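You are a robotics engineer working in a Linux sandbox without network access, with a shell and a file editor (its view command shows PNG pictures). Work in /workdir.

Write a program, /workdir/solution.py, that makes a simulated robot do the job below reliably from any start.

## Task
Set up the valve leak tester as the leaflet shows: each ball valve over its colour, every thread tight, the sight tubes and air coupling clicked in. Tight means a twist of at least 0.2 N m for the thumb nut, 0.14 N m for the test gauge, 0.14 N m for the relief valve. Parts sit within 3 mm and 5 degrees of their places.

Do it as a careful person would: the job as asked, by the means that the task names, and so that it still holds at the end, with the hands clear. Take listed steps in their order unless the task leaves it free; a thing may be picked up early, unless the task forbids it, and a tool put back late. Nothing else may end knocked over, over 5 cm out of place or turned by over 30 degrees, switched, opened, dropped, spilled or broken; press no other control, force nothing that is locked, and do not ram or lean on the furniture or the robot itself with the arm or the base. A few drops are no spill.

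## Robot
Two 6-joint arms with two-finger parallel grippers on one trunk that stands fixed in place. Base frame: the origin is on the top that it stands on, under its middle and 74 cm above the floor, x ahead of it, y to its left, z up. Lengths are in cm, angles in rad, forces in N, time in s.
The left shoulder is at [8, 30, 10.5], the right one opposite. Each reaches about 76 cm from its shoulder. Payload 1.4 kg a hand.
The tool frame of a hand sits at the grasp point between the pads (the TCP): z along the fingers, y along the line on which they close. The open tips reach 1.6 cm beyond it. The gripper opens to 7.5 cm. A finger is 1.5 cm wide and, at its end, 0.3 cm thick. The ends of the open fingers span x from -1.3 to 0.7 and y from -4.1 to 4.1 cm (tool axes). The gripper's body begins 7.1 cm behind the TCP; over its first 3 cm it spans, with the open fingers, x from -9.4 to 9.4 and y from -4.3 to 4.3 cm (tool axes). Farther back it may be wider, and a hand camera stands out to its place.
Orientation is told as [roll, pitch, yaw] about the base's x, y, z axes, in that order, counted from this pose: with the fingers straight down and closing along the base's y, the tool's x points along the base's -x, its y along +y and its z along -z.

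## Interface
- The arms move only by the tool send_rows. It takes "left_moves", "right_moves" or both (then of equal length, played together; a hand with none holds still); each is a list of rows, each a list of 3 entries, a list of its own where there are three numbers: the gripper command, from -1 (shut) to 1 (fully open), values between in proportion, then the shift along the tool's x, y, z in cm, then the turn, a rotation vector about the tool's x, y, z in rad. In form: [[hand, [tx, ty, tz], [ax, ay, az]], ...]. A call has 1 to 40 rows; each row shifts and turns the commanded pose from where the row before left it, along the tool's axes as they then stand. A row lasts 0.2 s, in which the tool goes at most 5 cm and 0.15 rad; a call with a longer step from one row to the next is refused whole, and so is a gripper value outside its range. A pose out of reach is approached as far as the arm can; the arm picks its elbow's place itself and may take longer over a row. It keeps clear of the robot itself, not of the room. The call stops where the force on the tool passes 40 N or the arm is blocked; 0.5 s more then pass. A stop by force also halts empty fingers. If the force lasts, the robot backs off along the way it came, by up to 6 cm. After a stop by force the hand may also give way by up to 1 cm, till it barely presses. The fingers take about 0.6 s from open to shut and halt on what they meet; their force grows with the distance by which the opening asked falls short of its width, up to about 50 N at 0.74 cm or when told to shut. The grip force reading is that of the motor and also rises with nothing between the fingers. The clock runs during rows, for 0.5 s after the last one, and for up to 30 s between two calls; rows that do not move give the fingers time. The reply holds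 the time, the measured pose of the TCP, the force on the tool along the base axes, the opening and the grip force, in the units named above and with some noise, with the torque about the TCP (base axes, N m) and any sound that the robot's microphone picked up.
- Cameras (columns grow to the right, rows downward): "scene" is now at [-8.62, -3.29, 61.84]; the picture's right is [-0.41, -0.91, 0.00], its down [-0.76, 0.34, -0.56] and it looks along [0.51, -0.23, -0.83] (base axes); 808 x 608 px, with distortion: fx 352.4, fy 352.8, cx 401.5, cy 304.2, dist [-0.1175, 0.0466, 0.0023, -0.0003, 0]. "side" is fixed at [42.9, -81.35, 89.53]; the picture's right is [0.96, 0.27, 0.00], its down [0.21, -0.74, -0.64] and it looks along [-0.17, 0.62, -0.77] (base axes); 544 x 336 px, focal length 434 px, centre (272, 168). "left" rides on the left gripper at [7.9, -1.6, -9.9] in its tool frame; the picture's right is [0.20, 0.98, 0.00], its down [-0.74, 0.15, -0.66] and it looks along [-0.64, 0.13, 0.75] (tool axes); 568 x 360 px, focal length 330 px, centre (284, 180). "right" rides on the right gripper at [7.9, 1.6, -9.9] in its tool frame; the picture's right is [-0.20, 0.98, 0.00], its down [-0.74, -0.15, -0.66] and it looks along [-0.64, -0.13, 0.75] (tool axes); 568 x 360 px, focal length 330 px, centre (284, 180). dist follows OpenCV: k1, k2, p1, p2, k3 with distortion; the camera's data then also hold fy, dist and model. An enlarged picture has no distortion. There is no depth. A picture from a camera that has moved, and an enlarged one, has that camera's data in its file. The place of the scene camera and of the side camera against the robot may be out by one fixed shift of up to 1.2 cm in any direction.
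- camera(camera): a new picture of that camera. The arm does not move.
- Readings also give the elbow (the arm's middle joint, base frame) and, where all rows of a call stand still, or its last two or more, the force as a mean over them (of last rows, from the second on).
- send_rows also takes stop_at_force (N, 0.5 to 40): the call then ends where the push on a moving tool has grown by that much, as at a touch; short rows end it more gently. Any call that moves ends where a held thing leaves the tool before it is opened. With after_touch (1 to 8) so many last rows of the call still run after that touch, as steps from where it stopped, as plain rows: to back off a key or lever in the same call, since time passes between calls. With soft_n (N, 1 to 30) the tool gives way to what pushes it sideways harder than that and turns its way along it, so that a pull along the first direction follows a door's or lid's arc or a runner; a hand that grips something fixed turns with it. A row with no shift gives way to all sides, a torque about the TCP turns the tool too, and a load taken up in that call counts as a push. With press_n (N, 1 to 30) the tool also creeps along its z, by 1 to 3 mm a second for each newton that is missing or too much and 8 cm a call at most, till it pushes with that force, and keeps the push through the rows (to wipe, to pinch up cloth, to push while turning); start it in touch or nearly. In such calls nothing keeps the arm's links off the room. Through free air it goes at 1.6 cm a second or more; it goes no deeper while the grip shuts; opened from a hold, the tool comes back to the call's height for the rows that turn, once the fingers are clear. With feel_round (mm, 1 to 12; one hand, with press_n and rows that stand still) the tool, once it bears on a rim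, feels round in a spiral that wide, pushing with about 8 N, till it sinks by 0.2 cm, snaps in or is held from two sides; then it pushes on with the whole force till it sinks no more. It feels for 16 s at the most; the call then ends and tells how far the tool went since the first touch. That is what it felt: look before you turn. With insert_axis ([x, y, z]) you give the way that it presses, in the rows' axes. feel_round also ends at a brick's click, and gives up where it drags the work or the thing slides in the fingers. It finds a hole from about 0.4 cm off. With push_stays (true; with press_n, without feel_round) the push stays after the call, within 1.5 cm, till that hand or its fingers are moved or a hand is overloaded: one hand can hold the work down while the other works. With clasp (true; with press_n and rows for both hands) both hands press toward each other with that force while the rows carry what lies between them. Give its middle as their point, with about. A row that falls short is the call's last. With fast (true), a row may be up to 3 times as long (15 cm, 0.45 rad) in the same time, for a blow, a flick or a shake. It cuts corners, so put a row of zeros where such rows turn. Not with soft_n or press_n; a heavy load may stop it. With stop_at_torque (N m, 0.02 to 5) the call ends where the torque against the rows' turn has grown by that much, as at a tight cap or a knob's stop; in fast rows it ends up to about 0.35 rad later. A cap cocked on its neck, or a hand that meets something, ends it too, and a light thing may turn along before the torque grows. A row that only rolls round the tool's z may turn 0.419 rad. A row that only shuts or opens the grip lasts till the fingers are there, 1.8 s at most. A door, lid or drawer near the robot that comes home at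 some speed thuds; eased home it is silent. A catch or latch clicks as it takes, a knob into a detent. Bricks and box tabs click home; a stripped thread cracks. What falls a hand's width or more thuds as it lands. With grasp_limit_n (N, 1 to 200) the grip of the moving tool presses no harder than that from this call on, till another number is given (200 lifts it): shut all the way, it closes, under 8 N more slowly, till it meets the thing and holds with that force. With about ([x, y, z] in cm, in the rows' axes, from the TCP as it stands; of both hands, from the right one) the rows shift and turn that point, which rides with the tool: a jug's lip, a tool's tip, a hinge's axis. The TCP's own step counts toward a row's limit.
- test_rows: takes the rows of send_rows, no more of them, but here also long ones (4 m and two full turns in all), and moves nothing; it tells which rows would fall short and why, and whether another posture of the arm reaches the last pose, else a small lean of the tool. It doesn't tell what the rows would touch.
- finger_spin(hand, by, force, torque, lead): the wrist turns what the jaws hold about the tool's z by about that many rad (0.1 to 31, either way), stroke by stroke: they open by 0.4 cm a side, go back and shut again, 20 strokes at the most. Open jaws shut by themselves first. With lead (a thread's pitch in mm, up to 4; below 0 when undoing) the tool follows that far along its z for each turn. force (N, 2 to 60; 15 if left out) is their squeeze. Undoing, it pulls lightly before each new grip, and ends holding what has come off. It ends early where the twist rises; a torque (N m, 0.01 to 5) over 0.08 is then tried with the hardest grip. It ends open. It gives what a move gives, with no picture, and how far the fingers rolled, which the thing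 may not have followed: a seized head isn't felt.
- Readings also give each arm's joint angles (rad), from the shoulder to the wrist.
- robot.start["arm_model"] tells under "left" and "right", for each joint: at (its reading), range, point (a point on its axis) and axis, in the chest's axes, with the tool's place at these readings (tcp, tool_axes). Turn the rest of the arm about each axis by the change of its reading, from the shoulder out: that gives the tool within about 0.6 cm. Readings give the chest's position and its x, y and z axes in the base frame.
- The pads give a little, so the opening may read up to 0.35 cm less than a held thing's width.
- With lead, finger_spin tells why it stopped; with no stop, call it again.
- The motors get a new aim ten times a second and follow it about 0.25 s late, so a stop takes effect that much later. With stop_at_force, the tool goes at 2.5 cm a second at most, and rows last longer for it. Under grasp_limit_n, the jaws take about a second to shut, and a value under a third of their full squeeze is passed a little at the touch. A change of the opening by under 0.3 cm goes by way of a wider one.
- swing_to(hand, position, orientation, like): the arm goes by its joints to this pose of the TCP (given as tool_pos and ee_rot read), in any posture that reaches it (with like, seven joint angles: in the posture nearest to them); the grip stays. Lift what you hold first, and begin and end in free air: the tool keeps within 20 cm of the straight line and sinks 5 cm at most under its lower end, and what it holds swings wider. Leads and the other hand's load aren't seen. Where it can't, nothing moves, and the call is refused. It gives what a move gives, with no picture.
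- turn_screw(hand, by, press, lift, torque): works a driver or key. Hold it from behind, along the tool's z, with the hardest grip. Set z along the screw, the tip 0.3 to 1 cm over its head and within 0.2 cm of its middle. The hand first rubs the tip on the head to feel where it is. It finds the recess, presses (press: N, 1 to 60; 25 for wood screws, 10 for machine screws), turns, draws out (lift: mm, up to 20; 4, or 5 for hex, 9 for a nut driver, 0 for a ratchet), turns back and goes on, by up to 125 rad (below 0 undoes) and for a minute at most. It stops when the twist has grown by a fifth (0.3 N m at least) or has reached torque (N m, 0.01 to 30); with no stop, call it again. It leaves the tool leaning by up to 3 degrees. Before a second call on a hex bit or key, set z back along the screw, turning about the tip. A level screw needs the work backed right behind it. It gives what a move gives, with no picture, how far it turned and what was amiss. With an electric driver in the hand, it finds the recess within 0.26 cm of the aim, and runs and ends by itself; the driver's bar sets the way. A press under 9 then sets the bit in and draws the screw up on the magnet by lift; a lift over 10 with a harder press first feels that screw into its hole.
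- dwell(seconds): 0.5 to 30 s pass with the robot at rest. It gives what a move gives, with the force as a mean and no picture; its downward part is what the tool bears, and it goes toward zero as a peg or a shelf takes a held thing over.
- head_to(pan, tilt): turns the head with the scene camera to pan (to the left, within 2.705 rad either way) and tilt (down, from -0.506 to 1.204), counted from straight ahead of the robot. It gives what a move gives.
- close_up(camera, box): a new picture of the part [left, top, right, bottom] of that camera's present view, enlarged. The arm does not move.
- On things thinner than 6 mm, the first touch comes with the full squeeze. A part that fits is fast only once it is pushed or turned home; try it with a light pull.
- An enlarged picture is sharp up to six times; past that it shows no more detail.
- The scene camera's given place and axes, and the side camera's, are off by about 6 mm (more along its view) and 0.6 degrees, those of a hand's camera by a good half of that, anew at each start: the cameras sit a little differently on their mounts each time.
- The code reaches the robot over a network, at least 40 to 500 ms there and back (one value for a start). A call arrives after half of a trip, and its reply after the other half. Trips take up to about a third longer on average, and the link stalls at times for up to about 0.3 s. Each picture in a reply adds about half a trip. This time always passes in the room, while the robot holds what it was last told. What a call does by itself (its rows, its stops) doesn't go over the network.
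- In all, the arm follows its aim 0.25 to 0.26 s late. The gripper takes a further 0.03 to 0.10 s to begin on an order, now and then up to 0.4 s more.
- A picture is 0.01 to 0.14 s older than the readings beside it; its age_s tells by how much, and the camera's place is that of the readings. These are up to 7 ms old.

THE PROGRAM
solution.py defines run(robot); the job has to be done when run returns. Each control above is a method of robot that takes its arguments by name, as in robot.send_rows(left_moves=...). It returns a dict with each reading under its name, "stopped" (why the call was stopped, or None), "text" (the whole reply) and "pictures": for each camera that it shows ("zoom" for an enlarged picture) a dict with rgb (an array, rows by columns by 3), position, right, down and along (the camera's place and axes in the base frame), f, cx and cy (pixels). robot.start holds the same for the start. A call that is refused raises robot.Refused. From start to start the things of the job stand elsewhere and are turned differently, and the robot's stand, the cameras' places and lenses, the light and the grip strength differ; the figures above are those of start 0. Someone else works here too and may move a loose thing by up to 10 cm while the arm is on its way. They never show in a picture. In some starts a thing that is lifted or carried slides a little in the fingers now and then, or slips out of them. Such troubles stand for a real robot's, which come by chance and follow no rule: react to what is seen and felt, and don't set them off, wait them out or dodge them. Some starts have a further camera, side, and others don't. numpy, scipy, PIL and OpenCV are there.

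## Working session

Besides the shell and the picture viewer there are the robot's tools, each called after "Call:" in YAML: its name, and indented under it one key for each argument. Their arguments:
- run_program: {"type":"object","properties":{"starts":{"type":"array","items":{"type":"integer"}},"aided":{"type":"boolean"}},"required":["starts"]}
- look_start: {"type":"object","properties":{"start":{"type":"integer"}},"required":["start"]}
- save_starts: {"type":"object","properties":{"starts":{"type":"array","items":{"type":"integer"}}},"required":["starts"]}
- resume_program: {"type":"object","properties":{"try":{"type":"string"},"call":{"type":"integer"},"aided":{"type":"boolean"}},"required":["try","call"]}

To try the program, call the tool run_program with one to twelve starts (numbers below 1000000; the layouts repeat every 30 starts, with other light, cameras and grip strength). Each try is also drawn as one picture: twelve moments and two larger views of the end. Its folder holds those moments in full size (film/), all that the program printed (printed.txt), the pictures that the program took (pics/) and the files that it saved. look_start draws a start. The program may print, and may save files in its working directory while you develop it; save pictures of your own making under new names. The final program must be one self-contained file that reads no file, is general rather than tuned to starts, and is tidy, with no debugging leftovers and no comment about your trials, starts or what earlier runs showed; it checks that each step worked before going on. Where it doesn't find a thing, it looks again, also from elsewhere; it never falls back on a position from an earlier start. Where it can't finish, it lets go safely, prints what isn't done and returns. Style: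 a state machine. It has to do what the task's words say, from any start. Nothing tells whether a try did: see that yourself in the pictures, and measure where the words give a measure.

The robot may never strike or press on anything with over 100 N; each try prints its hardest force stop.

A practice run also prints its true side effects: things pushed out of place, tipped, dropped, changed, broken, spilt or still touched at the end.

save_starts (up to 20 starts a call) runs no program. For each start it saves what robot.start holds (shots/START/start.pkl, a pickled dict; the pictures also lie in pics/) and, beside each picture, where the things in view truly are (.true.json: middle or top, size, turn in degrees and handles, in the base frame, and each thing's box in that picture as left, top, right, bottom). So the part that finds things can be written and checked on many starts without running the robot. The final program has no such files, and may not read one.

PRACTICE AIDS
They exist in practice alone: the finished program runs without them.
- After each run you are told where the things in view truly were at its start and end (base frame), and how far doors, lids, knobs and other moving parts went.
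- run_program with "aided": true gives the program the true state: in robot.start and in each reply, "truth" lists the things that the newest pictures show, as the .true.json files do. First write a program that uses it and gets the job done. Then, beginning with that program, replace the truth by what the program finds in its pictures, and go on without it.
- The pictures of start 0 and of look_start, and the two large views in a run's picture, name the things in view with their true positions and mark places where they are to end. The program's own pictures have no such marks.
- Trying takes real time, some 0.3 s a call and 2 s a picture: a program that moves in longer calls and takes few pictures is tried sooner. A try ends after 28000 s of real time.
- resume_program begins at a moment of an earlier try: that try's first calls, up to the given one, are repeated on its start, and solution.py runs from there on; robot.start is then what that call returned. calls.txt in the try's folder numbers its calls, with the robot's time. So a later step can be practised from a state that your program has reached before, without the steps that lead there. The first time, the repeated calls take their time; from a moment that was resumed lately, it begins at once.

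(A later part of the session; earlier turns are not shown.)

```bash
cd /workdir && cat src/d_view.py src/e_world.py
```

```text
# ---------------------------------------------------------------- pictures

def log_colour(rgb):
    """Per pixel: red against green, blue against green, and the brightest channel, as logarithms."""
    level = np.log(rgb.astype(np.float32) + 6)
    return np.dstack([level[..., 0] - level[..., 1], level[..., 2] - level[..., 1], level.max(2)])


def mat_colour(rgb):
    """The colour of the green bench mat, which serves as this camera's white balance."""
    colours = log_colour(cv2.blur(rgb, (5, 5)))[::3, ::3].reshape(-1, 3)
    greenness = -(colours[:, 0] + colours[:, 1]) / 2
    colours = colours[(greenness > .11) & (greenness < .32) & (colours[:, 2] > 4)]
    if len(colours) < 1500:
        return None
    centre = np.median(colours, 0)
    for _ in range(4):
        spread = norm((colours - centre)[:, :2])
        centre = np.median(colours[spread <= np.percentile(spread, 60)], 0)
    return centre


def ramp(value, zero, one):
    return np.clip((value - zero) / (one - zero), 0, 1)


class View:
    """One picture, freed of distortion, with its colour and edge maps."""

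    def __init__(self, picture, mat, eye):
        rgb = picture['rgb']
        self.eye, self.mat = eye, mat
        self.focal = picture['f']
        self.centre = np.array([picture['cx'] - .5, picture['cy'] - .5])
        if picture.get('dist') is not None:
            ideal = np.array([[self.focal, 0, self.centre[0]], [0, self.focal, self.centre[1]], [0, 0, 1]])
            lens = ideal.copy()
            lens[1, 1] = picture.get('fy', self.focal)
            rgb = cv2.undistort(rgb, lens, np.array(picture['dist'], float), None, ideal)
        self.rgb = rgb
        self.size = np.array(rgb.shape[1::-1])
        self.smooth = cv2.GaussianBlur(np.sqrt(rgb.astype(np.float32) / 255), (0, 0), .7)
        self.colours = self.classify()
        self.edge_maps = None

    @staticmethod
    def given_pose(picture):
        left, _, right = np.linalg.svd(np.array([picture['right'], picture['down'], picture['along']], float).T)
        return frame(picture['position'], left @ right)

    def shrunk(self, place, fineness):
        """This view with no more than so many pixels to the cm at a place."""
        scale = min(fineness * apply(inverse(self.eye.pose()), place)[2] / self.focal, 1)
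        rgb = cv2.resize(self.rgb, None, fx=scale, fy=scale, interpolation=cv2.INTER_AREA)
        cx, cy = (self.centre + .5) * scale
        return View({'rgb': rgb, 'f': self.focal * scale, 'cx': cx, 'cy': cy}, self.mat, self.eye)

    def classify(self):
        red, blue, light = np.moveaxis(log_colour(cv2.GaussianBlur(self.rgb, (0, 0), .8)) - self.mat, 2, 0)
        red, blue = red - .2, blue - .08
        green, tint = -(red + blue) / 2, np.hypot(red, blue)
        maps = {MAT: ramp(np.hypot(red + .2, blue + .08), .16, .08) * ramp(light, -1.2, -.9),
                GREY: ramp(green, .1, .06) * ramp(tint, .3, .2) * ramp(light, -.75, -.5),
                BLACK: ramp(light, -.6, -.85) * ramp(tint, .4, .3),
                ORANGE: ramp(red, .25, .4) * ramp(blue, -.25, -.4),
                GREEN: ramp(green, .28, .42) * ramp(red, -.25, -.4),
                BLUE: ramp(blue, .15, .35) * ramp(red, .15, 0),
                RED: ramp(red, .35, .6) * ramp(blue, -.45, -.3),
                BRASS: ramp(blue, -.18, -.33) * ramp(red, -.2, -.08) * ramp(red, .45, .3)}
        maps[ANY_VALVE] = np.max([maps[colour] for colour in VALVE_COLOURS], 0)
        return np.array([maps[colour] for colour in sorted(maps)], np.float32)

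    def pixels(self, points):
        """Pixels of points that are given in the camera's frame."""
        return points[..., :2] / np.maximum(points[..., 2:], 1e-3) * self.focal + self.centre

    def project(self, points):
        return self.pixels(apply(inverse(self.eye.pose()), points))

    def contains(self, pixels, border=4):
        return ((pixels > border) & (pixels < self.size - 1 - border)).all(-1)

    def colour_at(self, pixels, colours):
        column, row = pixels.round().astype(int).T
        return self.colours[colours, row, column]

    def nearest_edges(self, pixels, normals, spread):
        """For each pixel the offset along its normal to a nearby edge, and a weight of trust."""
        reach = int(np.ceil(2.5 * spread))
        steps = np.arange(-2 * reach - 2, 2 * reach + 3) * .5
        along = normals[:, ::-1] * [1, -1]
        profile = 0
        for aside in (-1, 0, 1):
            at = (pixels[:, None] + aside * along[:, None] + steps[:, None] * normals[:, None]).astype(np.float32)
            profile = profile + cv2.remap(self.smooth, at[..., 0], at[..., 1], cv2.INTER_LINEAR,
                                          borderMode=cv2.BORDER_REPLICATE) / 3
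        slope = profile[:, 2:] - profile[:, :-2]
        strength = np.sqrt(slope.mean(2) ** 2 + 4 * slope.var(2))
        before, here, after = strength[:, :-2], strength[:, 1:-1], strength[:, 2:]
        peak = (here >= before) & (here > after)
        offsets = steps[2:-2] + .25 * peak * (before - after) / np.minimum(before - 2 * here + after, -1e-9)
        weights = peak * here ** 2 / (here ** 2 + .015 ** 2) * np.exp(-.5 * (offsets / spread) ** 2)
        best = np.arange(len(pixels)), weights.argmax(1)
        return offsets[best], weights[best]

    def edge_map(self, direction):
        """How strongly each pixel lies on an edge whose normal has one of eight directions."""
        if self.edge_maps is None:
            dx, dy = (cv2.Sobel(self.smooth, cv2.CV_32F, *order) / 8 for order in ((1, 0), (0, 1)))
            xx, xy, yy = (dx * dx).mean(2), (dx * dy).mean(2), (dy * dy).mean(2)
            self.edge_maps = []
            for angle in np.arange(8) * PI / 8:
                cos, sin = float(np.cos(angle)), float(np.sin(angle))
                across = (cos * cos * xx + 2 * cos * sin * xy + sin * sin * yy).clip(0)
                edge = (np.sqrt(across) - np.sqrt((xx + yy - across).clip(0))).clip(0)
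                self.edge_maps.append(cv2.GaussianBlur(edge / (edge + .01), (0, 0), 1.3))
        return self.edge_maps[direction]

    def best_shift(self, pixels, normals, spots, colours, reach, colour_weight=.4):
        """The shift in the picture at which the given edges and coloured spots match best."""
        def summed(layers, indices, places):
            total = np.zeros((2 * reach + 1,) * 2, np.float32)
            inside = self.contains(places, 0)
            for index in np.unique(indices[inside]):
                layer = np.pad(layers(index), reach)
                for x, y in places[inside & (indices == index)].round().astype(int):
                    total += layer[y:y + 2 * reach + 1, x:x + 2 * reach + 1]
            return total / max(len(places), 1)
        directions = np.round(np.arctan2(normals[:, 1], normals[:, 0]) / PI * 8).astype(int) % 8
        score = summed(self.edge_map, directions, pixels)
        score += colour_weight * summed(self.colours.__getitem__, colours, spots)
        row, column = np.unravel_index(score.argmax(), score.shape)
        return np.array([column - reach, row - reach]), score.max()


# ---------------------------------------------------------------- the filter

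FIXED = (0, 0, 0, 0, 0, 0)
ROUGHLY_PLACED = (1., 1., .02, .002, .002, .1)
SEATED = (.03, .03, .02, .01, .01, 0)
FALLEN = (1.5, 1.5, 1., .2, .2, .2)


class Node:
    """A thing or camera whose pose in its parent's frame is estimated."""

    def __init__(self, world, name, parent, local, doubt, shape=None):
        self.world, self.name, self.shape = world, name, shape
        self.slots = world.new_slots(6)
        self.put(parent, local, doubt)
        world.nodes.append(self)

    def put(self, parent, local, doubt):
        self.parent, self.local = parent, local
        self.world.forget(self.slots, doubt)

    def move_to(self, parent, pose, doubt):
        """Hangs the node on another parent; the pose is given in the base frame."""
        self.put(parent, inverse(parent.pose()) @ pose if parent else pose, doubt)

    def loosen(self, doubt):
        self.world.covariance[self.slots, self.slots] += np.square(doubt)

    def stepped(self):
        step = self.world.step[self.slots]
        return frame(self.local[:3, 3] + step[:3], rot(step[3:]) @ self.local[:3, :3])

    def commit(self):
        self.local = self.stepped()

    def pose(self):
        return self.parent.pose() @ self.stepped() if self.parent else self.stepped()

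    def place(self):
        return self.pose()[:3, 3]

    def family(self):
        return [self] + [member for node in self.world.nodes if node.parent is self for member in node.family()]

    def add_slopes(self, slopes, points, directions):
        """Adds how far points on this node go along the directions for a step of each unknown."""
        axes = self.parent.pose()[:3, :3] if self.parent else np.eye(3)
        slopes[:, self.slots] += np.c_[directions @ axes, np.cross(points - self.place(), directions) @ axes]
        if self.parent:
            self.parent.add_slopes(slopes, points, directions)


class Tool:
    """The true pose of the tool: the joint readings plus offset, sag, play and a passing error."""
    OFFSET = np.full(6, .035)
    SAG = np.array([0, .012, .008, .008, .008, 0])
    PLAY = np.array([.004, .002, .002, .002, .004, .004])
    PASSING = np.array([.002, .002, .002, .003, .003, .004])
    name, shape, parent = 'tool', None, None

    def __init__(self, world, kinematics, joints):
        self.world, self.kinematics = world, kinematics
        self.slots = world.new_slots(24)
        world.forget(self.slots, np.r_[self.OFFSET, self.SAG, self.PLAY, self.PASSING])
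        self.errors = np.zeros((4, 6))
        self.joints, self.sides, self.cache = joints, np.zeros(6), (None, None)
        world.nodes.append(self)

    def factors(self, joints, sides):
        sag = self.kinematics.weight_torques(joints) / [1, 5, 5, 2, 1, 1] - [0, 1.2, 1, 0, 0, 0]
        return np.array([np.ones(6), sag, sides, np.ones(6)])

    def set_joints(self, joints, sides):
        self.kept(np.exp(-np.abs(joints - self.joints).max() / .5 - np.abs(sides - self.sides) / 4))
        self.joints, self.sides, self.cache = joints, sides.copy(), (None, None)

    def kept(self, share):
        """Keeps a share of the passing error and makes room for a new one."""
        slots, covariance = self.slots[18:], self.world.covariance
        self.errors[3] *= share
        covariance[slots] *= np.reshape(share, (-1, 1))
        covariance[:, slots] *= share
        covariance[slots, slots] += (1 - np.square(share)) * self.PASSING ** 2
        self.cache = (None, None)

    def state(self):
        errors = self.errors + self.world.step[self.slots].reshape(4, 6)
        if self.cache[0] != errors.tobytes():
            factors = self.factors(self.joints, self.sides)
            self.cache = errors.tobytes(), (*self.kinematics.chain(self.joints + (errors * factors).sum(0)), factors)
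        return self.cache[1]

    def pose(self):
        return self.state()[0]

    def commit(self):
        self.errors += self.world.step[self.slots].reshape(4, 6)

    def joints_for(self, pose, sides):
        """The readings at which the tool truly has this pose."""
        true = self.kinematics.solve(pose)
        return true - (self.errors * self.factors(true, sides)).sum(0)

    def add_slopes(self, slopes, points, directions):
        _, origins, axes, factors = self.state()
        per_joint = (np.cross(points[:, None] - origins, directions[:, None]) * axes).sum(2)
        slopes[:, self.slots] += (per_joint[:, None] * factors).reshape(-1, 24)


def unhidden(screens, eye, points):
    shown = np.ones(len(points), bool)
    for shape, to_shape in screens:
        if shown.any():
            shown[shown] = ~shape.hides(apply(to_shape, eye), apply(to_shape, points[shown]))
    return shown


class Sight:
    """The edges and spots of one thing that a view should show."""

    def __init__(self, view, thing, screens):
        self.view, self.thing = view, thing
        pose, camera = thing.pose(), view.eye.pose()
        eye = apply(inverse(pose), camera[:3, 3])
        edges, spots = thing.shape.edges_from(eye), thing.shape.spots
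        points = np.vstack([edges[:, :3], spots[:, :3]])
        sides = np.vstack([edges[:, 6:] * np.sign(eye[2] - edges[:, 2:3]), spots[:, 3:6]])
        placed = apply(pose, points)
        seen = apply(inverse(camera), placed)
        pixels = view.pixels(seen)
        facing = ((eye - points) * sides).sum(1) >= 0
        shown = facing & (seen[:, 2] > 3) & view.contains(pixels)
        if view.eye.parent:
            shown &= seen[:, 1] < .4 * seen[:, 2]
        shown[shown] = unhidden(screens, camera[:3, 3], placed[shown])
        self.share = shown.sum() / facing.sum()
        self.edges, self.spots = edges[shown[:len(edges)]], spots[shown[len(edges):]]

    def edge_pixels(self):
        pose = self.thing.pose()
        pixels = self.view.project(apply(pose, self.edges[:, :3]))
        ahead = self.view.project(apply(pose, self.edges[:, :3] + .01 * self.edges[:, 3:6]))
        return pixels, unit(ahead - pixels)[:, ::-1] * [-1, 1]

    def spot_pixels(self):
        return self.view.project(apply(self.thing.pose(), self.spots[:, :3])), self.spots[:, 6].astype(int)

    def slopes(self, local_points, normals):
        """How far the pixels of these points go along the normals for a step of each unknown."""
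        points, camera = apply(self.thing.pose(), local_points), self.view.eye.pose()
        seen = apply(inverse(camera), points)
        directions = np.c_[np.broadcast_to(normals, (len(seen), 2)), -(normals * seen[:, :2]).sum(1) / seen[:, 2]]
        directions = directions * self.view.focal / seen[:, 2:] @ camera[:3, :3].T
        slopes = np.zeros((len(points), len(self.thing.world.step)))
        self.thing.add_slopes(slopes, points, directions)
        self.view.eye.add_slopes(slopes, points, -directions)
        return slopes

    def edge_match(self):
        return self.view.nearest_edges(*self.edge_pixels(), 1.2)[1] if len(self.edges) else np.zeros(0)

    def colour_match(self):
        return self.view.colour_at(*self.spot_pixels())


class World:
    """All estimated poses with their joint covariance."""

    def __init__(self):
        self.nodes, self.covariance, self.step = [], np.zeros((0, 0)), np.zeros(0)
        self.random = np.random.default_rng(0)

    def new_slots(self, count):
        self.covariance, self.step = np.pad(self.covariance, (0, count)), np.pad(self.step, (0, count))
        return np.arange(len(self.step) - count, len(self.step))

    def forget(self, slots, doubt):
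        self.covariance[slots], self.covariance[:, slots] = 0, 0
        self.covariance[slots, slots] = np.square(doubt)

    def screens(self, eye):
        """All that may hide something from a camera; the forearm is behind the hand's camera."""
        return [(node.shape, inverse(node.pose())) for node in self.nodes
                if node.shape and not (eye.parent and node.name == 'forearm')]

    def sights(self, view, things):
        screens = self.screens(view.eye)
        return [Sight(view, thing, screens) for thing in things if thing.shape]

    def rate(self, view, things):
        """How well edges and colours match as things stand, and how many edge points show."""
        sights = self.sights(view, things)
        edges = np.concatenate([sight.edge_match() for sight in sights])
        colours = np.concatenate([sight.colour_match() for sight in sights])
        return edges.mean() if len(edges) else 0., colours.mean() if len(colours) > 2 else 1., len(edges)

    def solve(self, slopes, offsets, weights):
        """The most likely step for these offsets; returns the covariance that goes with it."""
        used = np.flatnonzero(np.abs(slopes).max(0) > 1e-6)
        part, spread = slopes[:, used], self.covariance[:, used]
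        information = part.T @ (part * weights[:, None])
        gain = spread @ np.linalg.inv(np.eye(len(used)) + information @ spread[used])
        self.step = gain @ (part.T @ (weights * (offsets + part @ self.step[used])))
        covariance = self.covariance - gain @ information @ spread.T
        return (covariance + covariance.T) / 2

    def guesses(self, view, sights):
        """Steps that bring the things near their match, from a search as wide as the doubt."""
        edges = [sight.edge_pixels() for sight in sights]
        spots = [sight.spot_pixels() for sight in sights]
        pixels, normals = (np.concatenate(parts) for parts in zip(*edges))
        spot_pixels, colours = (np.concatenate(parts) for parts in zip(*spots))
        slopes = np.array([np.vstack([sight.slopes(getattr(sight, kind)[:, :3], axis)
                                      for kind in ('edges', 'spots') for sight in sights]) for axis in np.eye(2)])
        values, vectors = np.linalg.eigh(self.covariance)
        samples = (vectors * np.sqrt(values.clip(0))) @ self.random.normal(size=(len(values), 40))
        moves = (slopes @ samples).T
        warps = moves - moves.mean(1, keepdims=True)
        reach = int(np.clip(3 * moves.mean(1).std(0).max() + 5, 6, 90))
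        count = int(np.clip(2 * warps.var(), 1, 40))
        warps[0] = 0
        found = []
        for warp in warps[:count]:
            shift, score = view.best_shift(pixels + warp[:len(pixels)], normals, spot_pixels + warp[len(pixels):],
                                           colours, reach)
            found.append((score, (warp + shift).T.ravel()))
        steps = []
        for _, offsets in sorted(found, key=lambda pair: -pair[0])[:1 + count // 10]:
            self.step = np.zeros_like(self.step)
            self.solve(slopes.reshape(len(offsets), -1), offsets, np.full(len(offsets), 5 / len(offsets)))
            steps.append(self.step)
        return steps

    def refine(self, view, things):
        covariance = self.covariance
        for spreads in ((3, 2.2, 1.6), (1.3, 1.1, 1.)):
            sights = [sight for sight in self.sights(view, things) if len(sight.edges)]
            for spread in spreads if sights else ():
                edges = [sight.edge_pixels() for sight in sights]
                slopes = np.vstack([sight.slopes(sight.edges[:, :3], edge[1]) for sight, edge in zip(sights, edges)])
                offsets, weights = view.nearest_edges(*(np.concatenate(parts) for parts in zip(*edges)), spread)
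                covariance = self.solve(slopes, offsets, weights / spread ** 2 / (1 + len(weights) / 150))
        return covariance

    def polished(self, views, thing, pose):
        """Where a fallen thing's edges lead from this pose, in ever finer views, and how well it then matches."""
        thing.put(None, pose, FALLEN)
        for view in views:
            self.refine(view, [thing])
        edges, colours, count = self.rate(views[-1], [thing])
        seen = inverse(views[-1].eye.pose()) @ thing.pose()
        self.step = np.zeros_like(self.step)
        return (count >= 25) * edges * min(.55 + .6 * colours, 1), views[-1].eye.pose() @ seen

    def accept(self, covariance):
        self.covariance = covariance
        for node in self.nodes:
            node.commit()
        self.step = np.zeros_like(self.step)

    def fit(self, view, things, least=.55, keep=True, anew=False):
        """Fits the things to the view; returns the match, or 0 and changes nothing if it is poor.

        With anew, the first thing's former place was only a guess from this view, and counts for nothing.
        """
        sights = self.sights(view, things)
        if sum(len(sight.edges) for sight in sights) < 25:
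            return 0.
        best = (0., None, None)
        for step in self.guesses(view, sights):
            self.step = step
            covariance = self.refine(view, things)
            edges, colours, count = self.rate(view, things)
            if count >= 25 and colours > .5 and edges > max(least, best[0]):
                best = (edges, self.step, covariance)
        if best[0] and keep:
            _, self.step, covariance = best
            if anew:
                things[0].loosen((20, 20, 0, 0, 0, 0))
                covariance = self.refine(view, things)
            self.accept(covariance)
        self.step = np.zeros_like(self.step)
        return best[0]


def search(view, thing, centre, radius, cell=.4, turns=72):
    """Slides and turns a thing's colours over the bench; returns the best scores with their poses."""
    pose, members = thing.pose(), thing.family()
    groups = []
    for member in members:
        spots = member.shape.spots[member.shape.spots[:, 5] > .5]
        points = apply(inverse(pose) @ member.pose(), spots[:, :3]) + pose[2, 3] * UP
        groups.append((int(spots[0, 6]), points, 1 if member is thing else 1.5 / (len(members) - 1)))
    low, high = groups[0][1].min(0) - 2.2, groups[0][1].max(0) + 2.2
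    rim = [(x, y, (low[2] + high[2]) / 4) for i, x in enumerate(np.linspace(low[0], high[0], 8))
           for j, y in enumerate(np.linspace(low[1], high[1], 4)) if i in (0, 7) or j in (0, 3)]
    groups.append((MAT, np.array(rim), 1))
    inner = int(radius / cell)
    border = int(max(norm(group[1][:, :2]).max() for group in groups) / cell) + 2
    ticks = np.arange(-inner - border, inner + border + 1) * cell
    grid = np.dstack(np.meshgrid(ticks + centre[0], ticks + centre[1], indexing='ij'))
    layers = {}

    def layer(colour, height):
        if (colour, height) not in layers:
            pixels = view.project(np.dstack([grid, np.full(grid.shape[:2], height)])).astype(np.float32)
            flat = cv2.remap(view.colours[colour], pixels[..., 0], pixels[..., 1], cv2.INTER_LINEAR)
            layers[colour, height] = cv2.GaussianBlur(flat, (0, 0), .6)
        return layers[colour, height]

    size = 2 * inner + 1
    scores, yaws = np.zeros((size, size), np.float32), np.zeros((size, size))
    for yaw in np.arange(turns) * 2 * PI / turns:
        score = np.ones_like(scores)
        for colour, points, weight in groups:
            total = np.zeros_like(scores)
            for x, y, z in points @ rot_z(yaw).T:
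                row, column = border + round(x / cell), border + round(y / cell)
                total += layer(colour, round(z * 2) / 2)[row:row + size, column:column + size]
            score *= (total / len(points)) ** weight
        yaws[score > scores] = yaw
        scores = np.maximum(scores, score)
    found = []
    for _ in range(4):
        row, column = np.unravel_index(scores.argmax(), scores.shape)
        found.append((scores[row, column] ** (1 / sum(group[2] for group in groups)),
                      frame([*grid[row + border, column + border], pose[2, 3]], rot_z(yaws[row, column]))))
        cv2.circle(scores, (int(column), int(row)), int(2.6 / cell), 0, -1)
    return found


def attitudes(thing):
    """All the ways in which a thing may come to lie."""
    if thing.name == 'plate':
        return [rot_z(yaw) @ rot_y(pitch) @ rot_x(roll)
                for yaw, pitch, roll in product(np.arange(36) * PI / 36, (-.14, 0, .14), (-.5, 0, .5))]
    heights, yaws = np.linspace(-1, 1, 300), np.arange(300) * PI * (3 - np.sqrt(5))
    return [rot_z(yaw) @ rot_y(np.arccos(height)) for height, yaw in zip(heights, yaws)]


def alike(thing, pose, other):
    middle = thing.shape.middle()
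    along = thing.name != 'plate' or norm(np.cross(pose[:3, 0], other[:3, 0])) < .15
    return along and norm(pose[:3, 2] - other[:3, 2]) < .3 and norm(apply(pose, middle) - apply(other, middle)) < 2.2


def likely_poses(view, thing, place, reach, count=12):
    """The attitudes, each slid to its best place, in which a thing looks most like what is seen at a place."""
    camera, found = view.eye.pose(), []
    for nearer, axes in product((-.3, 2.), attitudes(thing)):
        middle = place + nearer * unit(camera[:3, 3] - place)
        fineness = view.focal / apply(inverse(camera), middle)[2]
        thing.local = pose = frame(middle - axes @ thing.shape.middle(), axes)
        sight = Sight(view, thing, [(thing.shape, inverse(pose))])
        if sight.share > .3:
            shift, score = view.best_shift(*sight.edge_pixels(), *sight.spot_pixels(), int(reach * fineness), .7)
            found.append((score, shifted(pose, camera[:3, :2] @ shift / fineness)))
    poses = []
    for _, pose in sorted(found, key=lambda pair: -pair[0]):
        if len(poses) < count and not any(alike(thing, pose, other) for other in poses):
            poses.append(pose)
    return poses
```

```bash
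cd /workdir && cat src/f_arm.py
```

```text
# ---------------------------------------------------------------- the arm

FULL_OPENING = 7.5
FINGERTIP = 1.78
POST = np.array([(0, 0, 2, 5.5), (0, 0, 8, 5.2), (-1, 0, 13, 3), (-2.5, 0, 17, 3), (-4, 0, 21, 3), (-6, 0, 25, 3)])


class Setback(Exception):
    """A step did not work; the state machine decides what to do about it."""


def box_distance(points, low, high):
    outside = np.maximum(np.array(low) - points, points - np.array(high))
    return norm(outside.clip(0)) + outside.max(-1).clip(None, 0)


def between(start, end, share):
    turn = turn_of(start[:3, :3].T @ end[:3, :3])
    return frame(start[:3, 3] + share * (end[:3, 3] - start[:3, 3]), start[:3, :3] @ rot(share * turn))


def halted(reply):
    return bool(reply.get('stopped')) or 'out of reach' in reply['text']


class Arm:
    """Moves the true tool pose.  Each joint is led by the amount that friction makes it lag."""
    JOINT_MARGIN = .05

    def __init__(self, robot, hand, world):
        self.robot, self.hand, self.kinematics = robot, hand, Kinematics(hand)
        self.reading = robot.start
        self.joints = self.kinematics.from_reading(self.read('joint angles'))
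        self.given_mount = inverse(self.kinematics.forward(self.joints)) @ View.given_pose(robot.start['pictures'][hand])
        self.tool = Tool(world, self.kinematics, self.joints)
        self.camera = Node(world, 'hand camera', self.tool, self.given_mount, (.3, .3, .3, .005, .005, .005))
        self.fingers = {side: Node(world, 'finger', self.tool, frame(), FIXED, finger_shape(side)) for side in (-1, 1)}
        self.links = [Node(world, name, None, frame(), FIXED) for name in ('upper arm', 'forearm')]
        self.lag, self.sides = np.zeros(6), np.zeros(6)
        self.lag_scale = np.ones((2, 6))
        self.load, self.load_point = 0., np.zeros(3)
        self.aim, self.aim_known = self.joints, False
        self.width, self.rows, self.last_leg = FULL_OPENING, [], np.zeros(6)
        self.sounds = ''
        self.take(robot.start)

    def read(self, name):
        return self.reading[f'{self.hand}_{name}']

    def take(self, reply):
        """Takes over the readings of a reply."""
        self.reading = reply
        self.sounds += ''.join(line for line in reply['text'].splitlines() if line.startswith('heard'))
        self.aim_known &= not halted(reply)
        self.joints = self.kinematics.from_reading(self.read('joint angles'))
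        self.tool.set_joints(self.joints, self.sides)
        for side, finger in self.fingers.items():
            finger.put(self.tool, frame([0, side * self.read('opening') / 2, 0]), (0, .03, 0, 0, 0, 0))
        for link, balls in zip(self.links, self.balls(self.joints)):
            link.shape = Balls(balls)
        if self.aim_known:
            self.lag += self.aim - self.aim_for(self.joints)
        else:
            self.aim = self.aim_for(self.joints)
        self.planned = self.pose()
        return reply

    def pose(self):
        return self.tool.pose()

    def aim_for(self, joints):
        """The command that holds these joint angles against friction and the upward force on the tool."""
        return joints + self.lag - self.kinematics.yielding(joints, self.load, self.load_point)

    def balls(self, joints):
        """The room that the arm takes up, below and beyond its elbow."""
        tool, (base, shoulder, elbow, pitch, wrist, _), _ = self.kinematics.chain(joints)
        hand = np.c_[apply(tool, [(-4, -6, -8), (-4, 0, -8), (-4, 6, -8), (-2, -3, -3), (-2, 3, -3), (7, 0, -11)]),
                     (4.5, 5, 4.5, 3.5, 3.5, 3.5)]
        return (np.vstack([np.linspace([*base[:2], 1, 4.6], [*shoulder, 5.3], 5), np.linspace([*shoulder, 4], [*elbow, 6.5], 9)]),
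                np.vstack([np.linspace([*elbow, 7], [*pitch, 6], 8), np.linspace([*pitch, 6], [*wrist, 6], 3), hand]))

    def reaches(self, pose, margin=JOINT_MARGIN):
        return self.kinematics.margin(self.tool.joints_for(pose, np.zeros(6))) > margin

    def leaned(self, pose):
        """The pose, with the fingers leaning outward or inward as little as brings it within reach."""
        bearing = self.kinematics.bearing(pose[:3, 3])
        for lean in sorted(np.arange(-20, 48) * .025, key=lambda lean: abs(lean - .001)):
            candidate = frame(pose[:3, 3], rot(-lean * rot_z(bearing)[:, 1]) @ pose[:3, :3])
            if self.reaches(candidate):
                return candidate
        raise Setback('a place is out of reach')

    def corners(self, opening):
        """The outermost points of the fingers, and of the gripper's body and camera, in the tool's frame."""
        fingers = [(x, side * (opening / 2 + y), z) for side in (-1, 1)
                   for x, y, z in ((.56, .3, FINGERTIP), (-.46, .2, FINGERTIP), (-1.7, .4, .5), (-4.8, 1, -3))]
        body = [(x, side * (3.2 + .83 * opening), -5.7) for side in (-1, 0, 1) for x in (-8.7, .1)]
        return np.array(fingers), np.array(body + [(8.7, -1.9 * self.kinematics.side, -11.1)])

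    def body_gap(self, pose, opening, balls):
        """The least distance of the gripper's body and camera from these balls."""
        points, half = apply(inverse(pose), balls[:, :3]), 3.2 + .83 * opening
        body = box_distance(points, (-8.7, -half, -12), (.1, half, -5.7))
        camera = norm(points - [7.7, -1.9 * self.kinematics.side, -12]) - 1.3
        return (np.minimum(body, camera) - balls[:, 3]).min()

    def robot_gap(self, pose, opening):
        base, shoulder, elbow = self.kinematics.chain(self.tool.joints_for(pose, np.zeros(6)))[1][:3]
        own = np.vstack([np.linspace(base * [1, 1, 0], base + 3.7 * UP, 6), np.linspace(shoulder, elbow, 10)])
        return self.body_gap(pose, opening, np.vstack([np.c_[own, np.full(len(own), 5.15)], POST]))

    def finger_gap(self, pose, opening, points):
        points = apply(inverse(pose), points)
        return min(((points - [0, side * opening / 2, 0]) @ planes[:, :3].T + planes[:, 3]).max(1).min()
                   for side, finger in self.fingers.items() for planes in finger.shape.blocks)

    def usual_lag(self, joints):
        return np.array([6, 4 + 1.6 * abs(self.kinematics.weight_torques(joints)[1]), 14, 9, 6, 9]) / 1000

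    def row(self, shift=(0, 0, 0), turn=(0, 0, 0)):
        return [float(2 * self.width / FULL_OPENING - 1), [float(x) for x in shift], [float(x) for x in turn]]

    def plan(self, poses, speed=1.):
        """Queues the rows of one leg through these poses, starting and ending softly."""
        if not self.aim_known:
            self.regain_aim()
        stations, sides = [self.joints], self.sides
        for pose in poses:
            sides = np.clip(sides + (self.tool.joints_for(pose, sides) - stations[-1]) / .004, -1, 1)
            stations.append(self.tool.joints_for(pose, sides))
        stations = np.array(stations)
        if min(self.kinematics.margin(joints) for joints in stations[1:]) < 0:
            raise Setback('a place is out of reach')
        lengths = [0.]
        for start, end in zip(stations, stations[1:]):
            _, origins, axes = self.kinematics.chain((start + end) / 2)
            tool = self.kinematics.forward((start + end) / 2)[:3, 3]
            shift, turn = (end - start) @ np.cross(axes, tool - origins), (end - start) @ axes
            lengths.append(lengths[-1] + max(norm(shift) / 3.8, norm(turn) / .13, np.abs(end - start).max() / .16, 1e-6))
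        count = 2
        while True:
            steps = speed * np.minimum(np.minimum(np.arange(1, count + 1) / 2.5, (np.arange(count, 0, -1) / 4) ** 1.5), 1)
            if steps.sum() >= lengths[-1]:
                break
            count += 1
        for length in np.cumsum(steps) / steps.sum() * lengths[-1]:
            self.step_to(np.array([np.interp(length, lengths, column) for column in stations.T]))
        self.sides, self.last_leg, self.planned = sides, stations[-1] - stations[-2], poses[-1]

    def step_to(self, joints):
        change = joints - self.joints
        most = self.usual_lag(joints) * self.lag_scale[(change > 0).astype(int), range(6)]
        wanted = np.sign(change) * most - self.lag
        self.lag = self.lag + wanted * np.clip(20 * np.abs(change) / (np.abs(wanted) + 1e-9), 0, 1)
        start, end = self.kinematics.forward(self.aim), self.kinematics.forward(self.aim_for(joints))
        whole = inverse(start) @ end
        count = int(max(norm(whole[:3, 3]) / 4.9, norm(turn_of(whole[:3, :3])) / .147)) + 1
        for index in range(count):
            part = inverse(between(start, end, index / count)) @ between(start, end, (index + 1) / count)
            self.rows.append(self.row(part[:3, 3], turn_of(part[:3, :3])))
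        self.joints, self.aim = joints, self.aim_for(joints)

    def plan_line(self, pose, speed=1., lean=False):
        count = int(norm(pose[:3, 3] - self.planned[:3, 3]) / 1.5) + 1
        poses = [between(self.planned, pose, (index + 1) / count) for index in range(count)]
        self.plan([self.leaned(step) for step in poses] if lean else poses, speed)

    def send(self, free=True, **options):
        """Plays the queued rows; from a move through free air it learns how far each joint lags."""
        rows, self.rows, goal = self.rows + [self.row()], [], self.planned
        for first in range(0, len(rows), 40):
            reply = self.robot.send_rows(**{f'{self.hand}_moves': rows[first:first + 40]}, **options)
            if halted(reply):
                self.take(reply)
                return False
        self.take(reply)
        if free and norm(self.miss(goal)) > .5:
            self.aim_known = False
        if self.aim_known and free:
            for joint in np.flatnonzero(np.abs(self.last_leg) > .004):
                way = int(self.last_leg[joint] > 0)
                seen = self.lag[joint] * (2 * way - 1) / self.usual_lag(self.joints)[joint]
                self.lag_scale[way, joint] += .4 * (np.clip(seen, .2, 2.2) - self.lag_scale[way, joint])
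        self.last_leg = np.zeros(6)
        return True

    def go(self, free=True):
        if not self.send(free):
            raise Setback('the arm was stopped on its way')

    def regain_aim(self):
        """After a stop or a wide miss the commanded pose is in doubt; a swing on the spot sets it anew."""
        self.lag = np.clip(self.lag, -self.usual_lag(self.joints), self.usual_lag(self.joints))
        self.aim = np.clip(self.aim_for(self.joints), Kinematics.LOW + .01, Kinematics.HIGH - .01)
        pose = self.kinematics.forward(self.aim)
        angles = Rotation.from_matrix(pose[:3, :3] @ FINGERS_DOWN).as_euler('xyz')
        reply = self.robot.swing_to(hand=self.hand, position=pose[:3, 3].tolist(), orientation=angles.tolist())
        self.aim_known = True
        self.take(reply)

    def miss(self, pose, point=(0, 0, FINGERTIP)):
        return apply(self.pose(), point) - apply(pose, point)

    def settle(self, pose, tolerance=.15, point=(0, 0, FINGERTIP)):
        """Corrects until a point of the tool is where the pose puts it."""
        for _ in range(3):
            if norm(self.miss(pose, point) * [1, 1, .4]) < tolerance:
                break
            self.plan([pose], .15)
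            self.go(free=False)
            if norm(self.miss(pose, point)) > 1.2:
                raise Setback('something is in the way')

    def set_width(self, width, **options):
        self.width, self.rows = width, []
        self.take(self.robot.send_rows(**{f'{self.hand}_moves': [self.row()]}, **options))
        return self.read('opening')

    def plan_load(self, load, rows=4):
        """Queues rows that build up a downward push (or take up a weight, if below 0) where the tool stands."""
        if not self.aim_known:
            self.regain_aim()
        for self.load in np.linspace(self.load, load, rows + 1)[1:]:
            self.step_to(self.joints)
```

```bash
cd /workdir && sed -n 1,260p src/g_job.py
```

```text
# ---------------------------------------------------------------- the bench

POCKETS = [(x, y) for x in (-4.6, 0, 4.6) for y in (-2.3, 2.3)]
AWAY = np.array([-200, 0, 0])
SQUARES = np.array([(x + .65, -2.83, -.9) for x in HOLES])


@dataclass(eq=False)
class Kind:
    """A kind of part and how it is handled; heights are counted from the shoulder on which it sits."""
    model: object
    colour: int
    width: float            # between the fingers
    tips: float             # height of the fingertips
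    top: float
    lead_in: float          # height over its seat at which it first touches
    rest: float = 0.        # height over its seat at which it comes to rest, not yet screwed or clicked in
    squeeze: float = 30.
    spare: float = .7       # gap to each open finger
    weight: float = 0.
    pitch: float = 0.
    twist: float = 0.       # N m that count as tight
    clicks: bool = False
    leans: tuple = ()       # angles from upright at which it lies still on its side
    foot: tuple = ()        # width and fingertips' height of a second hold, near its lower end


KINDS = {'valve': Kind(valve_shape, ANY_VALVE, 1.3, .55, 1.7, 1.7, leans=(1.08, 2.08), foot=(1.16, -1.6)),
         'plate': Kind(plate_shape, RED, 4.4, .15, 1.2, 3., squeeze=60, spare=.5, weight=2.8),
         'nut': Kind(nut_shape, BRASS, 2.75, .5, 1.5, 1.75, rest=.7, pitch=.125, twist=.2, leans=(1.57,)),
         'gauge': Kind(gauge_shape, BLACK, 4.2, 1.1, 2.8, 1.05, rest=.28, pitch=.09, twist=.14, leans=(.84, 1.57)),
         'relief valve': Kind(relief_shape, BRASS, 2.6, 1.3, 3.05, 1.05, rest=.28, pitch=.09, twist=.14, leans=(1.24, 1.57)),
         'coupling': Kind(coupling_shape, BLUE, 1.7, .7, 2.45, 1.1, rest=.75, clicks=True, leans=(1.57,)),
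         'tube': Kind(tube_shape, BLUE, 2.05, 3.2, 5.3, 1.3, rest=.3, spare=.55, clicks=True, leans=(1.62,),
                      foot=(2.55, -.2))}


class Part(Node):
    """A thing that has to go to a seat on the manifold."""

    def __init__(self, world, name, parent, local):
        self.kind = KINDS[name]
        super().__init__(world, name, parent, local, SEATED, self.kind.model())
        self.votes = np.zeros(len(VALVE_COLOURS))
        self.fallen, self.lost_at = False, None

    @property
    def colour(self):
        return list(VALVE_COLOURS)[self.votes.argmax()] if self.name == 'valve' else self.kind.colour

    def middle(self):
        return apply(self.pose(), self.shape.middle())

    def lose(self):
        """From now on it may lie anywhere near here, in any attitude."""
        if self.place()[0] > AWAY[0]:
            self.lost_at = self.place()
        self.fallen = True
        self.shape.spots[self.shape.spots[:, 6] == ANY_VALVE, 6] = self.colour
        self.put(None, frame(AWAY), FIXED)


class Room:
    """What the hand has to keep clear of, as things stand: points on all things, and the solids to lie on."""

    def __init__(self, bench, skip=None):
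        things = [(node.shape, node.pose()) for node in bench.world.nodes
                  if node.shape and node.parent is not bench.arm.tool and node is not skip]
        self.points = np.vstack([apply(pose, shape.bumps) for shape, pose in things])
        self.planes = np.array([planes @ inverse(pose) for shape, pose in things for planes in shape.blocks])

    def ground_gap(self, points):
        gaps = np.einsum('spk,nk->nsp', self.planes[..., :3], points) + self.planes[..., 3]
        return np.minimum(gaps.max(2).min(1), points[:, 2])

    def ground_under(self, points):
        ground = points * [1, 1, 0]
        for height in np.arange(.25, 4.5, .5):
            ground[self.ground_gap(points * [1, 1, 0] + height * UP) < 0, 2] = height + .25
        return ground


class Bench:
    """What is known of the things on the bench, and the means to look at them."""

    def __init__(self, robot):
        self.robot, self.world = robot, World()
        self.mats, self.scene_given = {}, None
        self.scene_camera = Node(self.world, 'scene camera', None, frame(), FIXED)
        self.manifold = Node(self.world, 'manifold', None, frame(AWAY + BLOCK_TOP * UP), FIXED, manifold_shape())
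        self.plate = Part(self.world, 'plate', None, frame(AWAY + 1.2 * UP))
        self.nuts = [Part(self.world, 'nut', None, frame(AWAY)) for _ in STUDS]
        self.trays = [self.new_tray('valve tray', (6.8, 4.4, 2.3), POCKETS, ['valve'] * 6),
                      self.new_tray('tube tray', (6.8, 4.4, 1.6), POCKETS, ['tube'] * 6),
                      self.new_tray('fitting tray', (6.6, 1.7, 1.7), [(-5, 0), (0, 0), (5, 0)],
                                    ['relief valve', 'gauge', 'coupling'])]
        self.parts = [node for node in self.world.nodes if isinstance(node, Part)]
        self.strip = np.zeros((6, len(VALVE_COLOURS)))
        view = self.view_of('scene', robot.start['pictures']['scene'])
        place = search(view, self.manifold, (30, 0), 55, .6, 36)[0][1][:3, 3]
        self.arm = Arm(robot, 'left' if place[1] > 0 else 'right', self.world)
        self.heading = self.arm.kinematics.bearing(place)
        self.middle = self.arm.kinematics.around(self.heading, 15, 0)
        self.cells = self.middle + np.mgrid[-65:66, -65:66, 0:1].reshape(3, -1).T
        self.seen_bare, self.seen_covered = np.zeros((2, len(self.cells)), bool)
        self.walls = np.zeros((0, 3))

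    def new_tray(self, name, size, pockets, parts):
        tray = Node(self.world, name, None, frame(AWAY + size[2] * UP), FIXED, tray_shape(*size, pockets))
        for pocket, part in zip(pockets, parts):
            Part(self.world, part, tray, frame([*pocket, 0]))
        return tray

    def view_of(self, camera, picture, whole=True):
        if whole and camera not in self.mats:
            colour = mat_colour(picture['rgb'])
            if colour is not None:
                self.mats[camera] = colour
        given = View.given_pose(picture)
        if camera == 'scene':
            if self.scene_given is None or np.abs(given - self.scene_given).max() > .02:
                self.scene_given = given
                self.scene_camera.put(None, given, (.8, .8, 1., .01, .01, .01))
            eye = self.scene_camera
        else:
            self.arm.tool.set_joints(self.arm.kinematics.solve(given @ inverse(self.arm.given_mount)), self.arm.sides)
            eye = self.arm.camera
        return View(picture, self.mats.get(camera, self.mats['scene']), eye)

    def look(self, camera=None):
        camera = camera or self.arm.hand
        view = self.view_of(camera, self.robot.camera(camera=camera)['pictures'][camera])
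        if camera == 'scene':
            self.note_cover(view)
        else:
            self.world.fit(view, list(self.arm.fingers.values()), .65)
        return view

    def look_closer(self, view, centre, size):
        """An enlarged picture of what lies within a size around a point."""
        camera = 'scene' if view.eye is self.scene_camera else self.arm.hand
        depth = apply(inverse(view.eye.pose()), centre)[2]
        half = np.minimum(view.size / view.size[0] * max(size * view.focal / depth, view.size[0] / 6), view.size) / 2
        middle = np.clip(view.project(centre), half, view.size - half)
        box = [int(value) for value in (*(middle - half), *(middle + half))]
        return self.view_of(camera, self.robot.close_up(camera=camera, box=box)['pictures']['zoom'], whole=False)

    def shown(self, view, points):
        return view.contains(view.project(points)) & unhidden(self.world.screens(view.eye), view.eye.place(), points)

    def note_cover(self, view):
        """Notes where the scene camera sees the bare mat and where something else."""
        shown = self.shown(view, self.cells)
        bare = view.colour_at(view.project(self.cells[shown]), MAT) > .3
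        self.seen_bare[shown] |= bare
        self.seen_covered[shown] |= ~bare

    def raise_walls(self):
        """Whatever covers the mat and is no known thing is taken to be a bin that grows taller towards its back."""
        known = [node for node in self.world.nodes if node.shape and node.name != 'forearm']
        foreign = self.seen_covered & ~self.seen_bare & (norm(self.cells - self.arm.kinematics.base * [1, 1, 0]) > 14)
        foreign &= unhidden([(node.shape, inverse(node.pose())) for node in known], self.scene_camera.place(), self.cells)
        grid = cv2.morphologyEx(foreign.reshape(131, 131).astype(np.uint8), cv2.MORPH_OPEN, np.ones((7, 7)))
        cells = self.cells[grid.ravel() > 0]
        cells = cells[(cells[:, :2].round() % 2 == 0).all(1)]
        before = cells[:, None] - np.arange(1, 9)[:, None] * self.manifold.pose()[:3, 1] - self.cells[0]
        rows, columns, _ = np.moveaxis(before.round().astype(int).clip(0, 130), 2, 0)
        tops = 7 + 1.5 * grid[rows, columns].cumprod(1).sum(1)
        self.walls = np.vstack([cells[tops >= height] + height * UP for height in (3, 7, 10, 13, 16, 19)])

    def clearings(self, count=3):
        """Places within easy reach where the mat is bare all round."""
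        kinematics, points = self.arm.kinematics, Room(self).points[::5]
        space = cv2.distanceTransform(self.seen_bare.reshape(131, 131).astype(np.uint8), cv2.DIST_L2, 5).ravel()
        near = (space > 3) & (np.abs(norm((self.cells - kinematics.base)[:, :2]) - 30) < 10) & (norm(self.cells - self.middle) < 36)
        cells, places = self.cells[near], []
        space = np.minimum(space[near] + 2, norm(cells[:, None, :2] - points[:, :2]).min(1)).clip(None, 13)
        while len(places) < count and space.max(initial=0) > 5:
            places.append(cells[(space - .03 * norm(cells - self.manifold.place())).argmax()])
            space = np.minimum(space, norm(cells - places[-1]) / 1.5)
        return places

    def fit(self, view, thing, least=.6, anew=False):
        """Fits a thing and what sits on it, and notes the colours that show."""
        match = self.world.fit(view, thing.family(), least, anew=anew)
        if match and thing is self.manifold:
            self.read_strip(view)
        for valve in thing.family() if match else ():
            if valve.name == 'valve':
                pixels = self.world.sights(view, [valve])[0].spot_pixels()[0]
                valve.votes += [view.colour_at(pixels, colour).sum() / 16 for colour in VALVE_COLOURS]
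        return match

    def read_strip(self, view):
        pose, eye = self.manifold.pose(), view.eye.place()
        for square, votes in zip(SQUARES, self.strip):
            points = apply(pose, square + np.mgrid[-1:2, 0:1, -1:2].reshape(3, -1).T * .25)
            fineness = unit(points[4] - eye) @ pose[:3, 1] * view.focal / norm(points[4] - eye)
            pixels = view.project(points[self.shown(view, points)])
            if fineness > 2.5 and len(pixels) > 5:
                votes += [min(fineness / 4, 1) * view.colour_at(pixels, colour).mean() for colour in VALVE_COLOURS]

    def take_best(self, view, thing, poses, doubt):
        """Puts a thing at the one of these first guesses from which it fits best."""
        matches = []
        for pose in poses:
            thing.put(None, pose, doubt)
            matches.append(self.world.fit(view, [thing], keep=False))
        thing.put(None, poses[np.argmax(matches)], doubt)

    def spot(self, view, thing):
        """Searches a view for a loose thing and confirms it by its edges."""
        before, small = thing.local, thing.name == 'nut'
        for member in thing.family():
            member.votes = np.zeros(len(VALVE_COLOURS))
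        others = np.array([apply(part.pose(), 1.5 * UP) for part in self.parts if part not in thing.family()])
        thing.put(None, shifted(before, AWAY), FIXED)
        for score, pose in search(view, thing, self.middle, 55, .3 if small else .4, 1 if small else 72):
            ray = unit(apply(pose, 1.5 * UP) - view.eye.place())
            if score < .6 or small and norm(np.cross(others - view.eye.place(), ray)).min() < 2.2:
                continue
            thing.put(None, pose, ROUGHLY_PLACED)
            if self.world.sights(view, [thing])[0].share < (.6 if thing is self.manifold else .8 if thing is self.plate else .4):
                continue
            size = 2.6 * norm(thing.shape.spots[:, :2]).max() + 7
            close = self.look_closer(view, pose[:3, 3], size) if view.eye is self.scene_camera else view
            if thing is self.manifold:
                self.take_best(close, thing, [pose, pose @ frame(axes=rot_z(PI))], ROUGHLY_PLACED)
            if thing is self.plate and self.world.fit(close, [thing], .5, keep=False):
                self.take_best(close, thing, [pose @ frame([3.6 * i, 0, 0]) for i in range(-2, 3)], ROUGHLY_PLACED)
            if self.fit(close, thing, .78 if thing is self.plate else .68, anew=True):
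                if thing is not self.manifold:
                    thing.loosen((.3, .3, .5, .005, .005, 0))
                return True
        thing.put(None, before, ROUGHLY_PLACED)
        return False

    def clues(self, view, part, near, cell=.3, count=100):
        """Places where a patch of the part's colour shows that no other thing accounts for, the likeliest first."""
        patches = view.colours[part.colour].copy()
        for other in self.parts:
            seen = apply(inverse(view.eye.pose()) @ other.pose(), other.shape.bumps)
            if other is not part and other.colour == part.colour and seen[:, 2].min() > 3:
                hull = cv2.convexHull(view.pixels(seen).astype(np.int32))
                cv2.polylines(cv2.fillConvexPoly(patches, hull, 0), [hull], True, 0, 5)
        cells = Room(self, part).ground_under(near + np.mgrid[-count:count, -count:count, 0:1].reshape(3, -1).T * cell) + UP
        pixels = view.project(cells).astype(np.float32)
        shown = cv2.remap(patches, *pixels.T.reshape(2, 2 * count, -1), cv2.INTER_LINEAR).ravel()
        shown[shown > 0] *= self.shown(view, cells[shown > 0])
        size = min(part.shape.radius(), 4) / cell
        fine, wide = (cv2.GaussianBlur(shown.reshape(2 * count, -1), (0, 0), share * size) for share in (.6, 1.8))
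        strength = (fine - 1.5 * wide).clip(0)
        peaks = (strength == cv2.dilate(strength, np.ones((int(2 * size) + 1,) * 2))) & (strength > .025)
        places = cells[peaks.ravel()]
        places = places[np.argsort((12 + norm((places - near)[:, :2])) / np.sqrt(strength[peaks]))]
        return [place for place in places if norm(self.walls[:, :2] - place[:2]).min(initial=9) > 1.5]

    def recognise(self, view, part, place, guesses=()):
```

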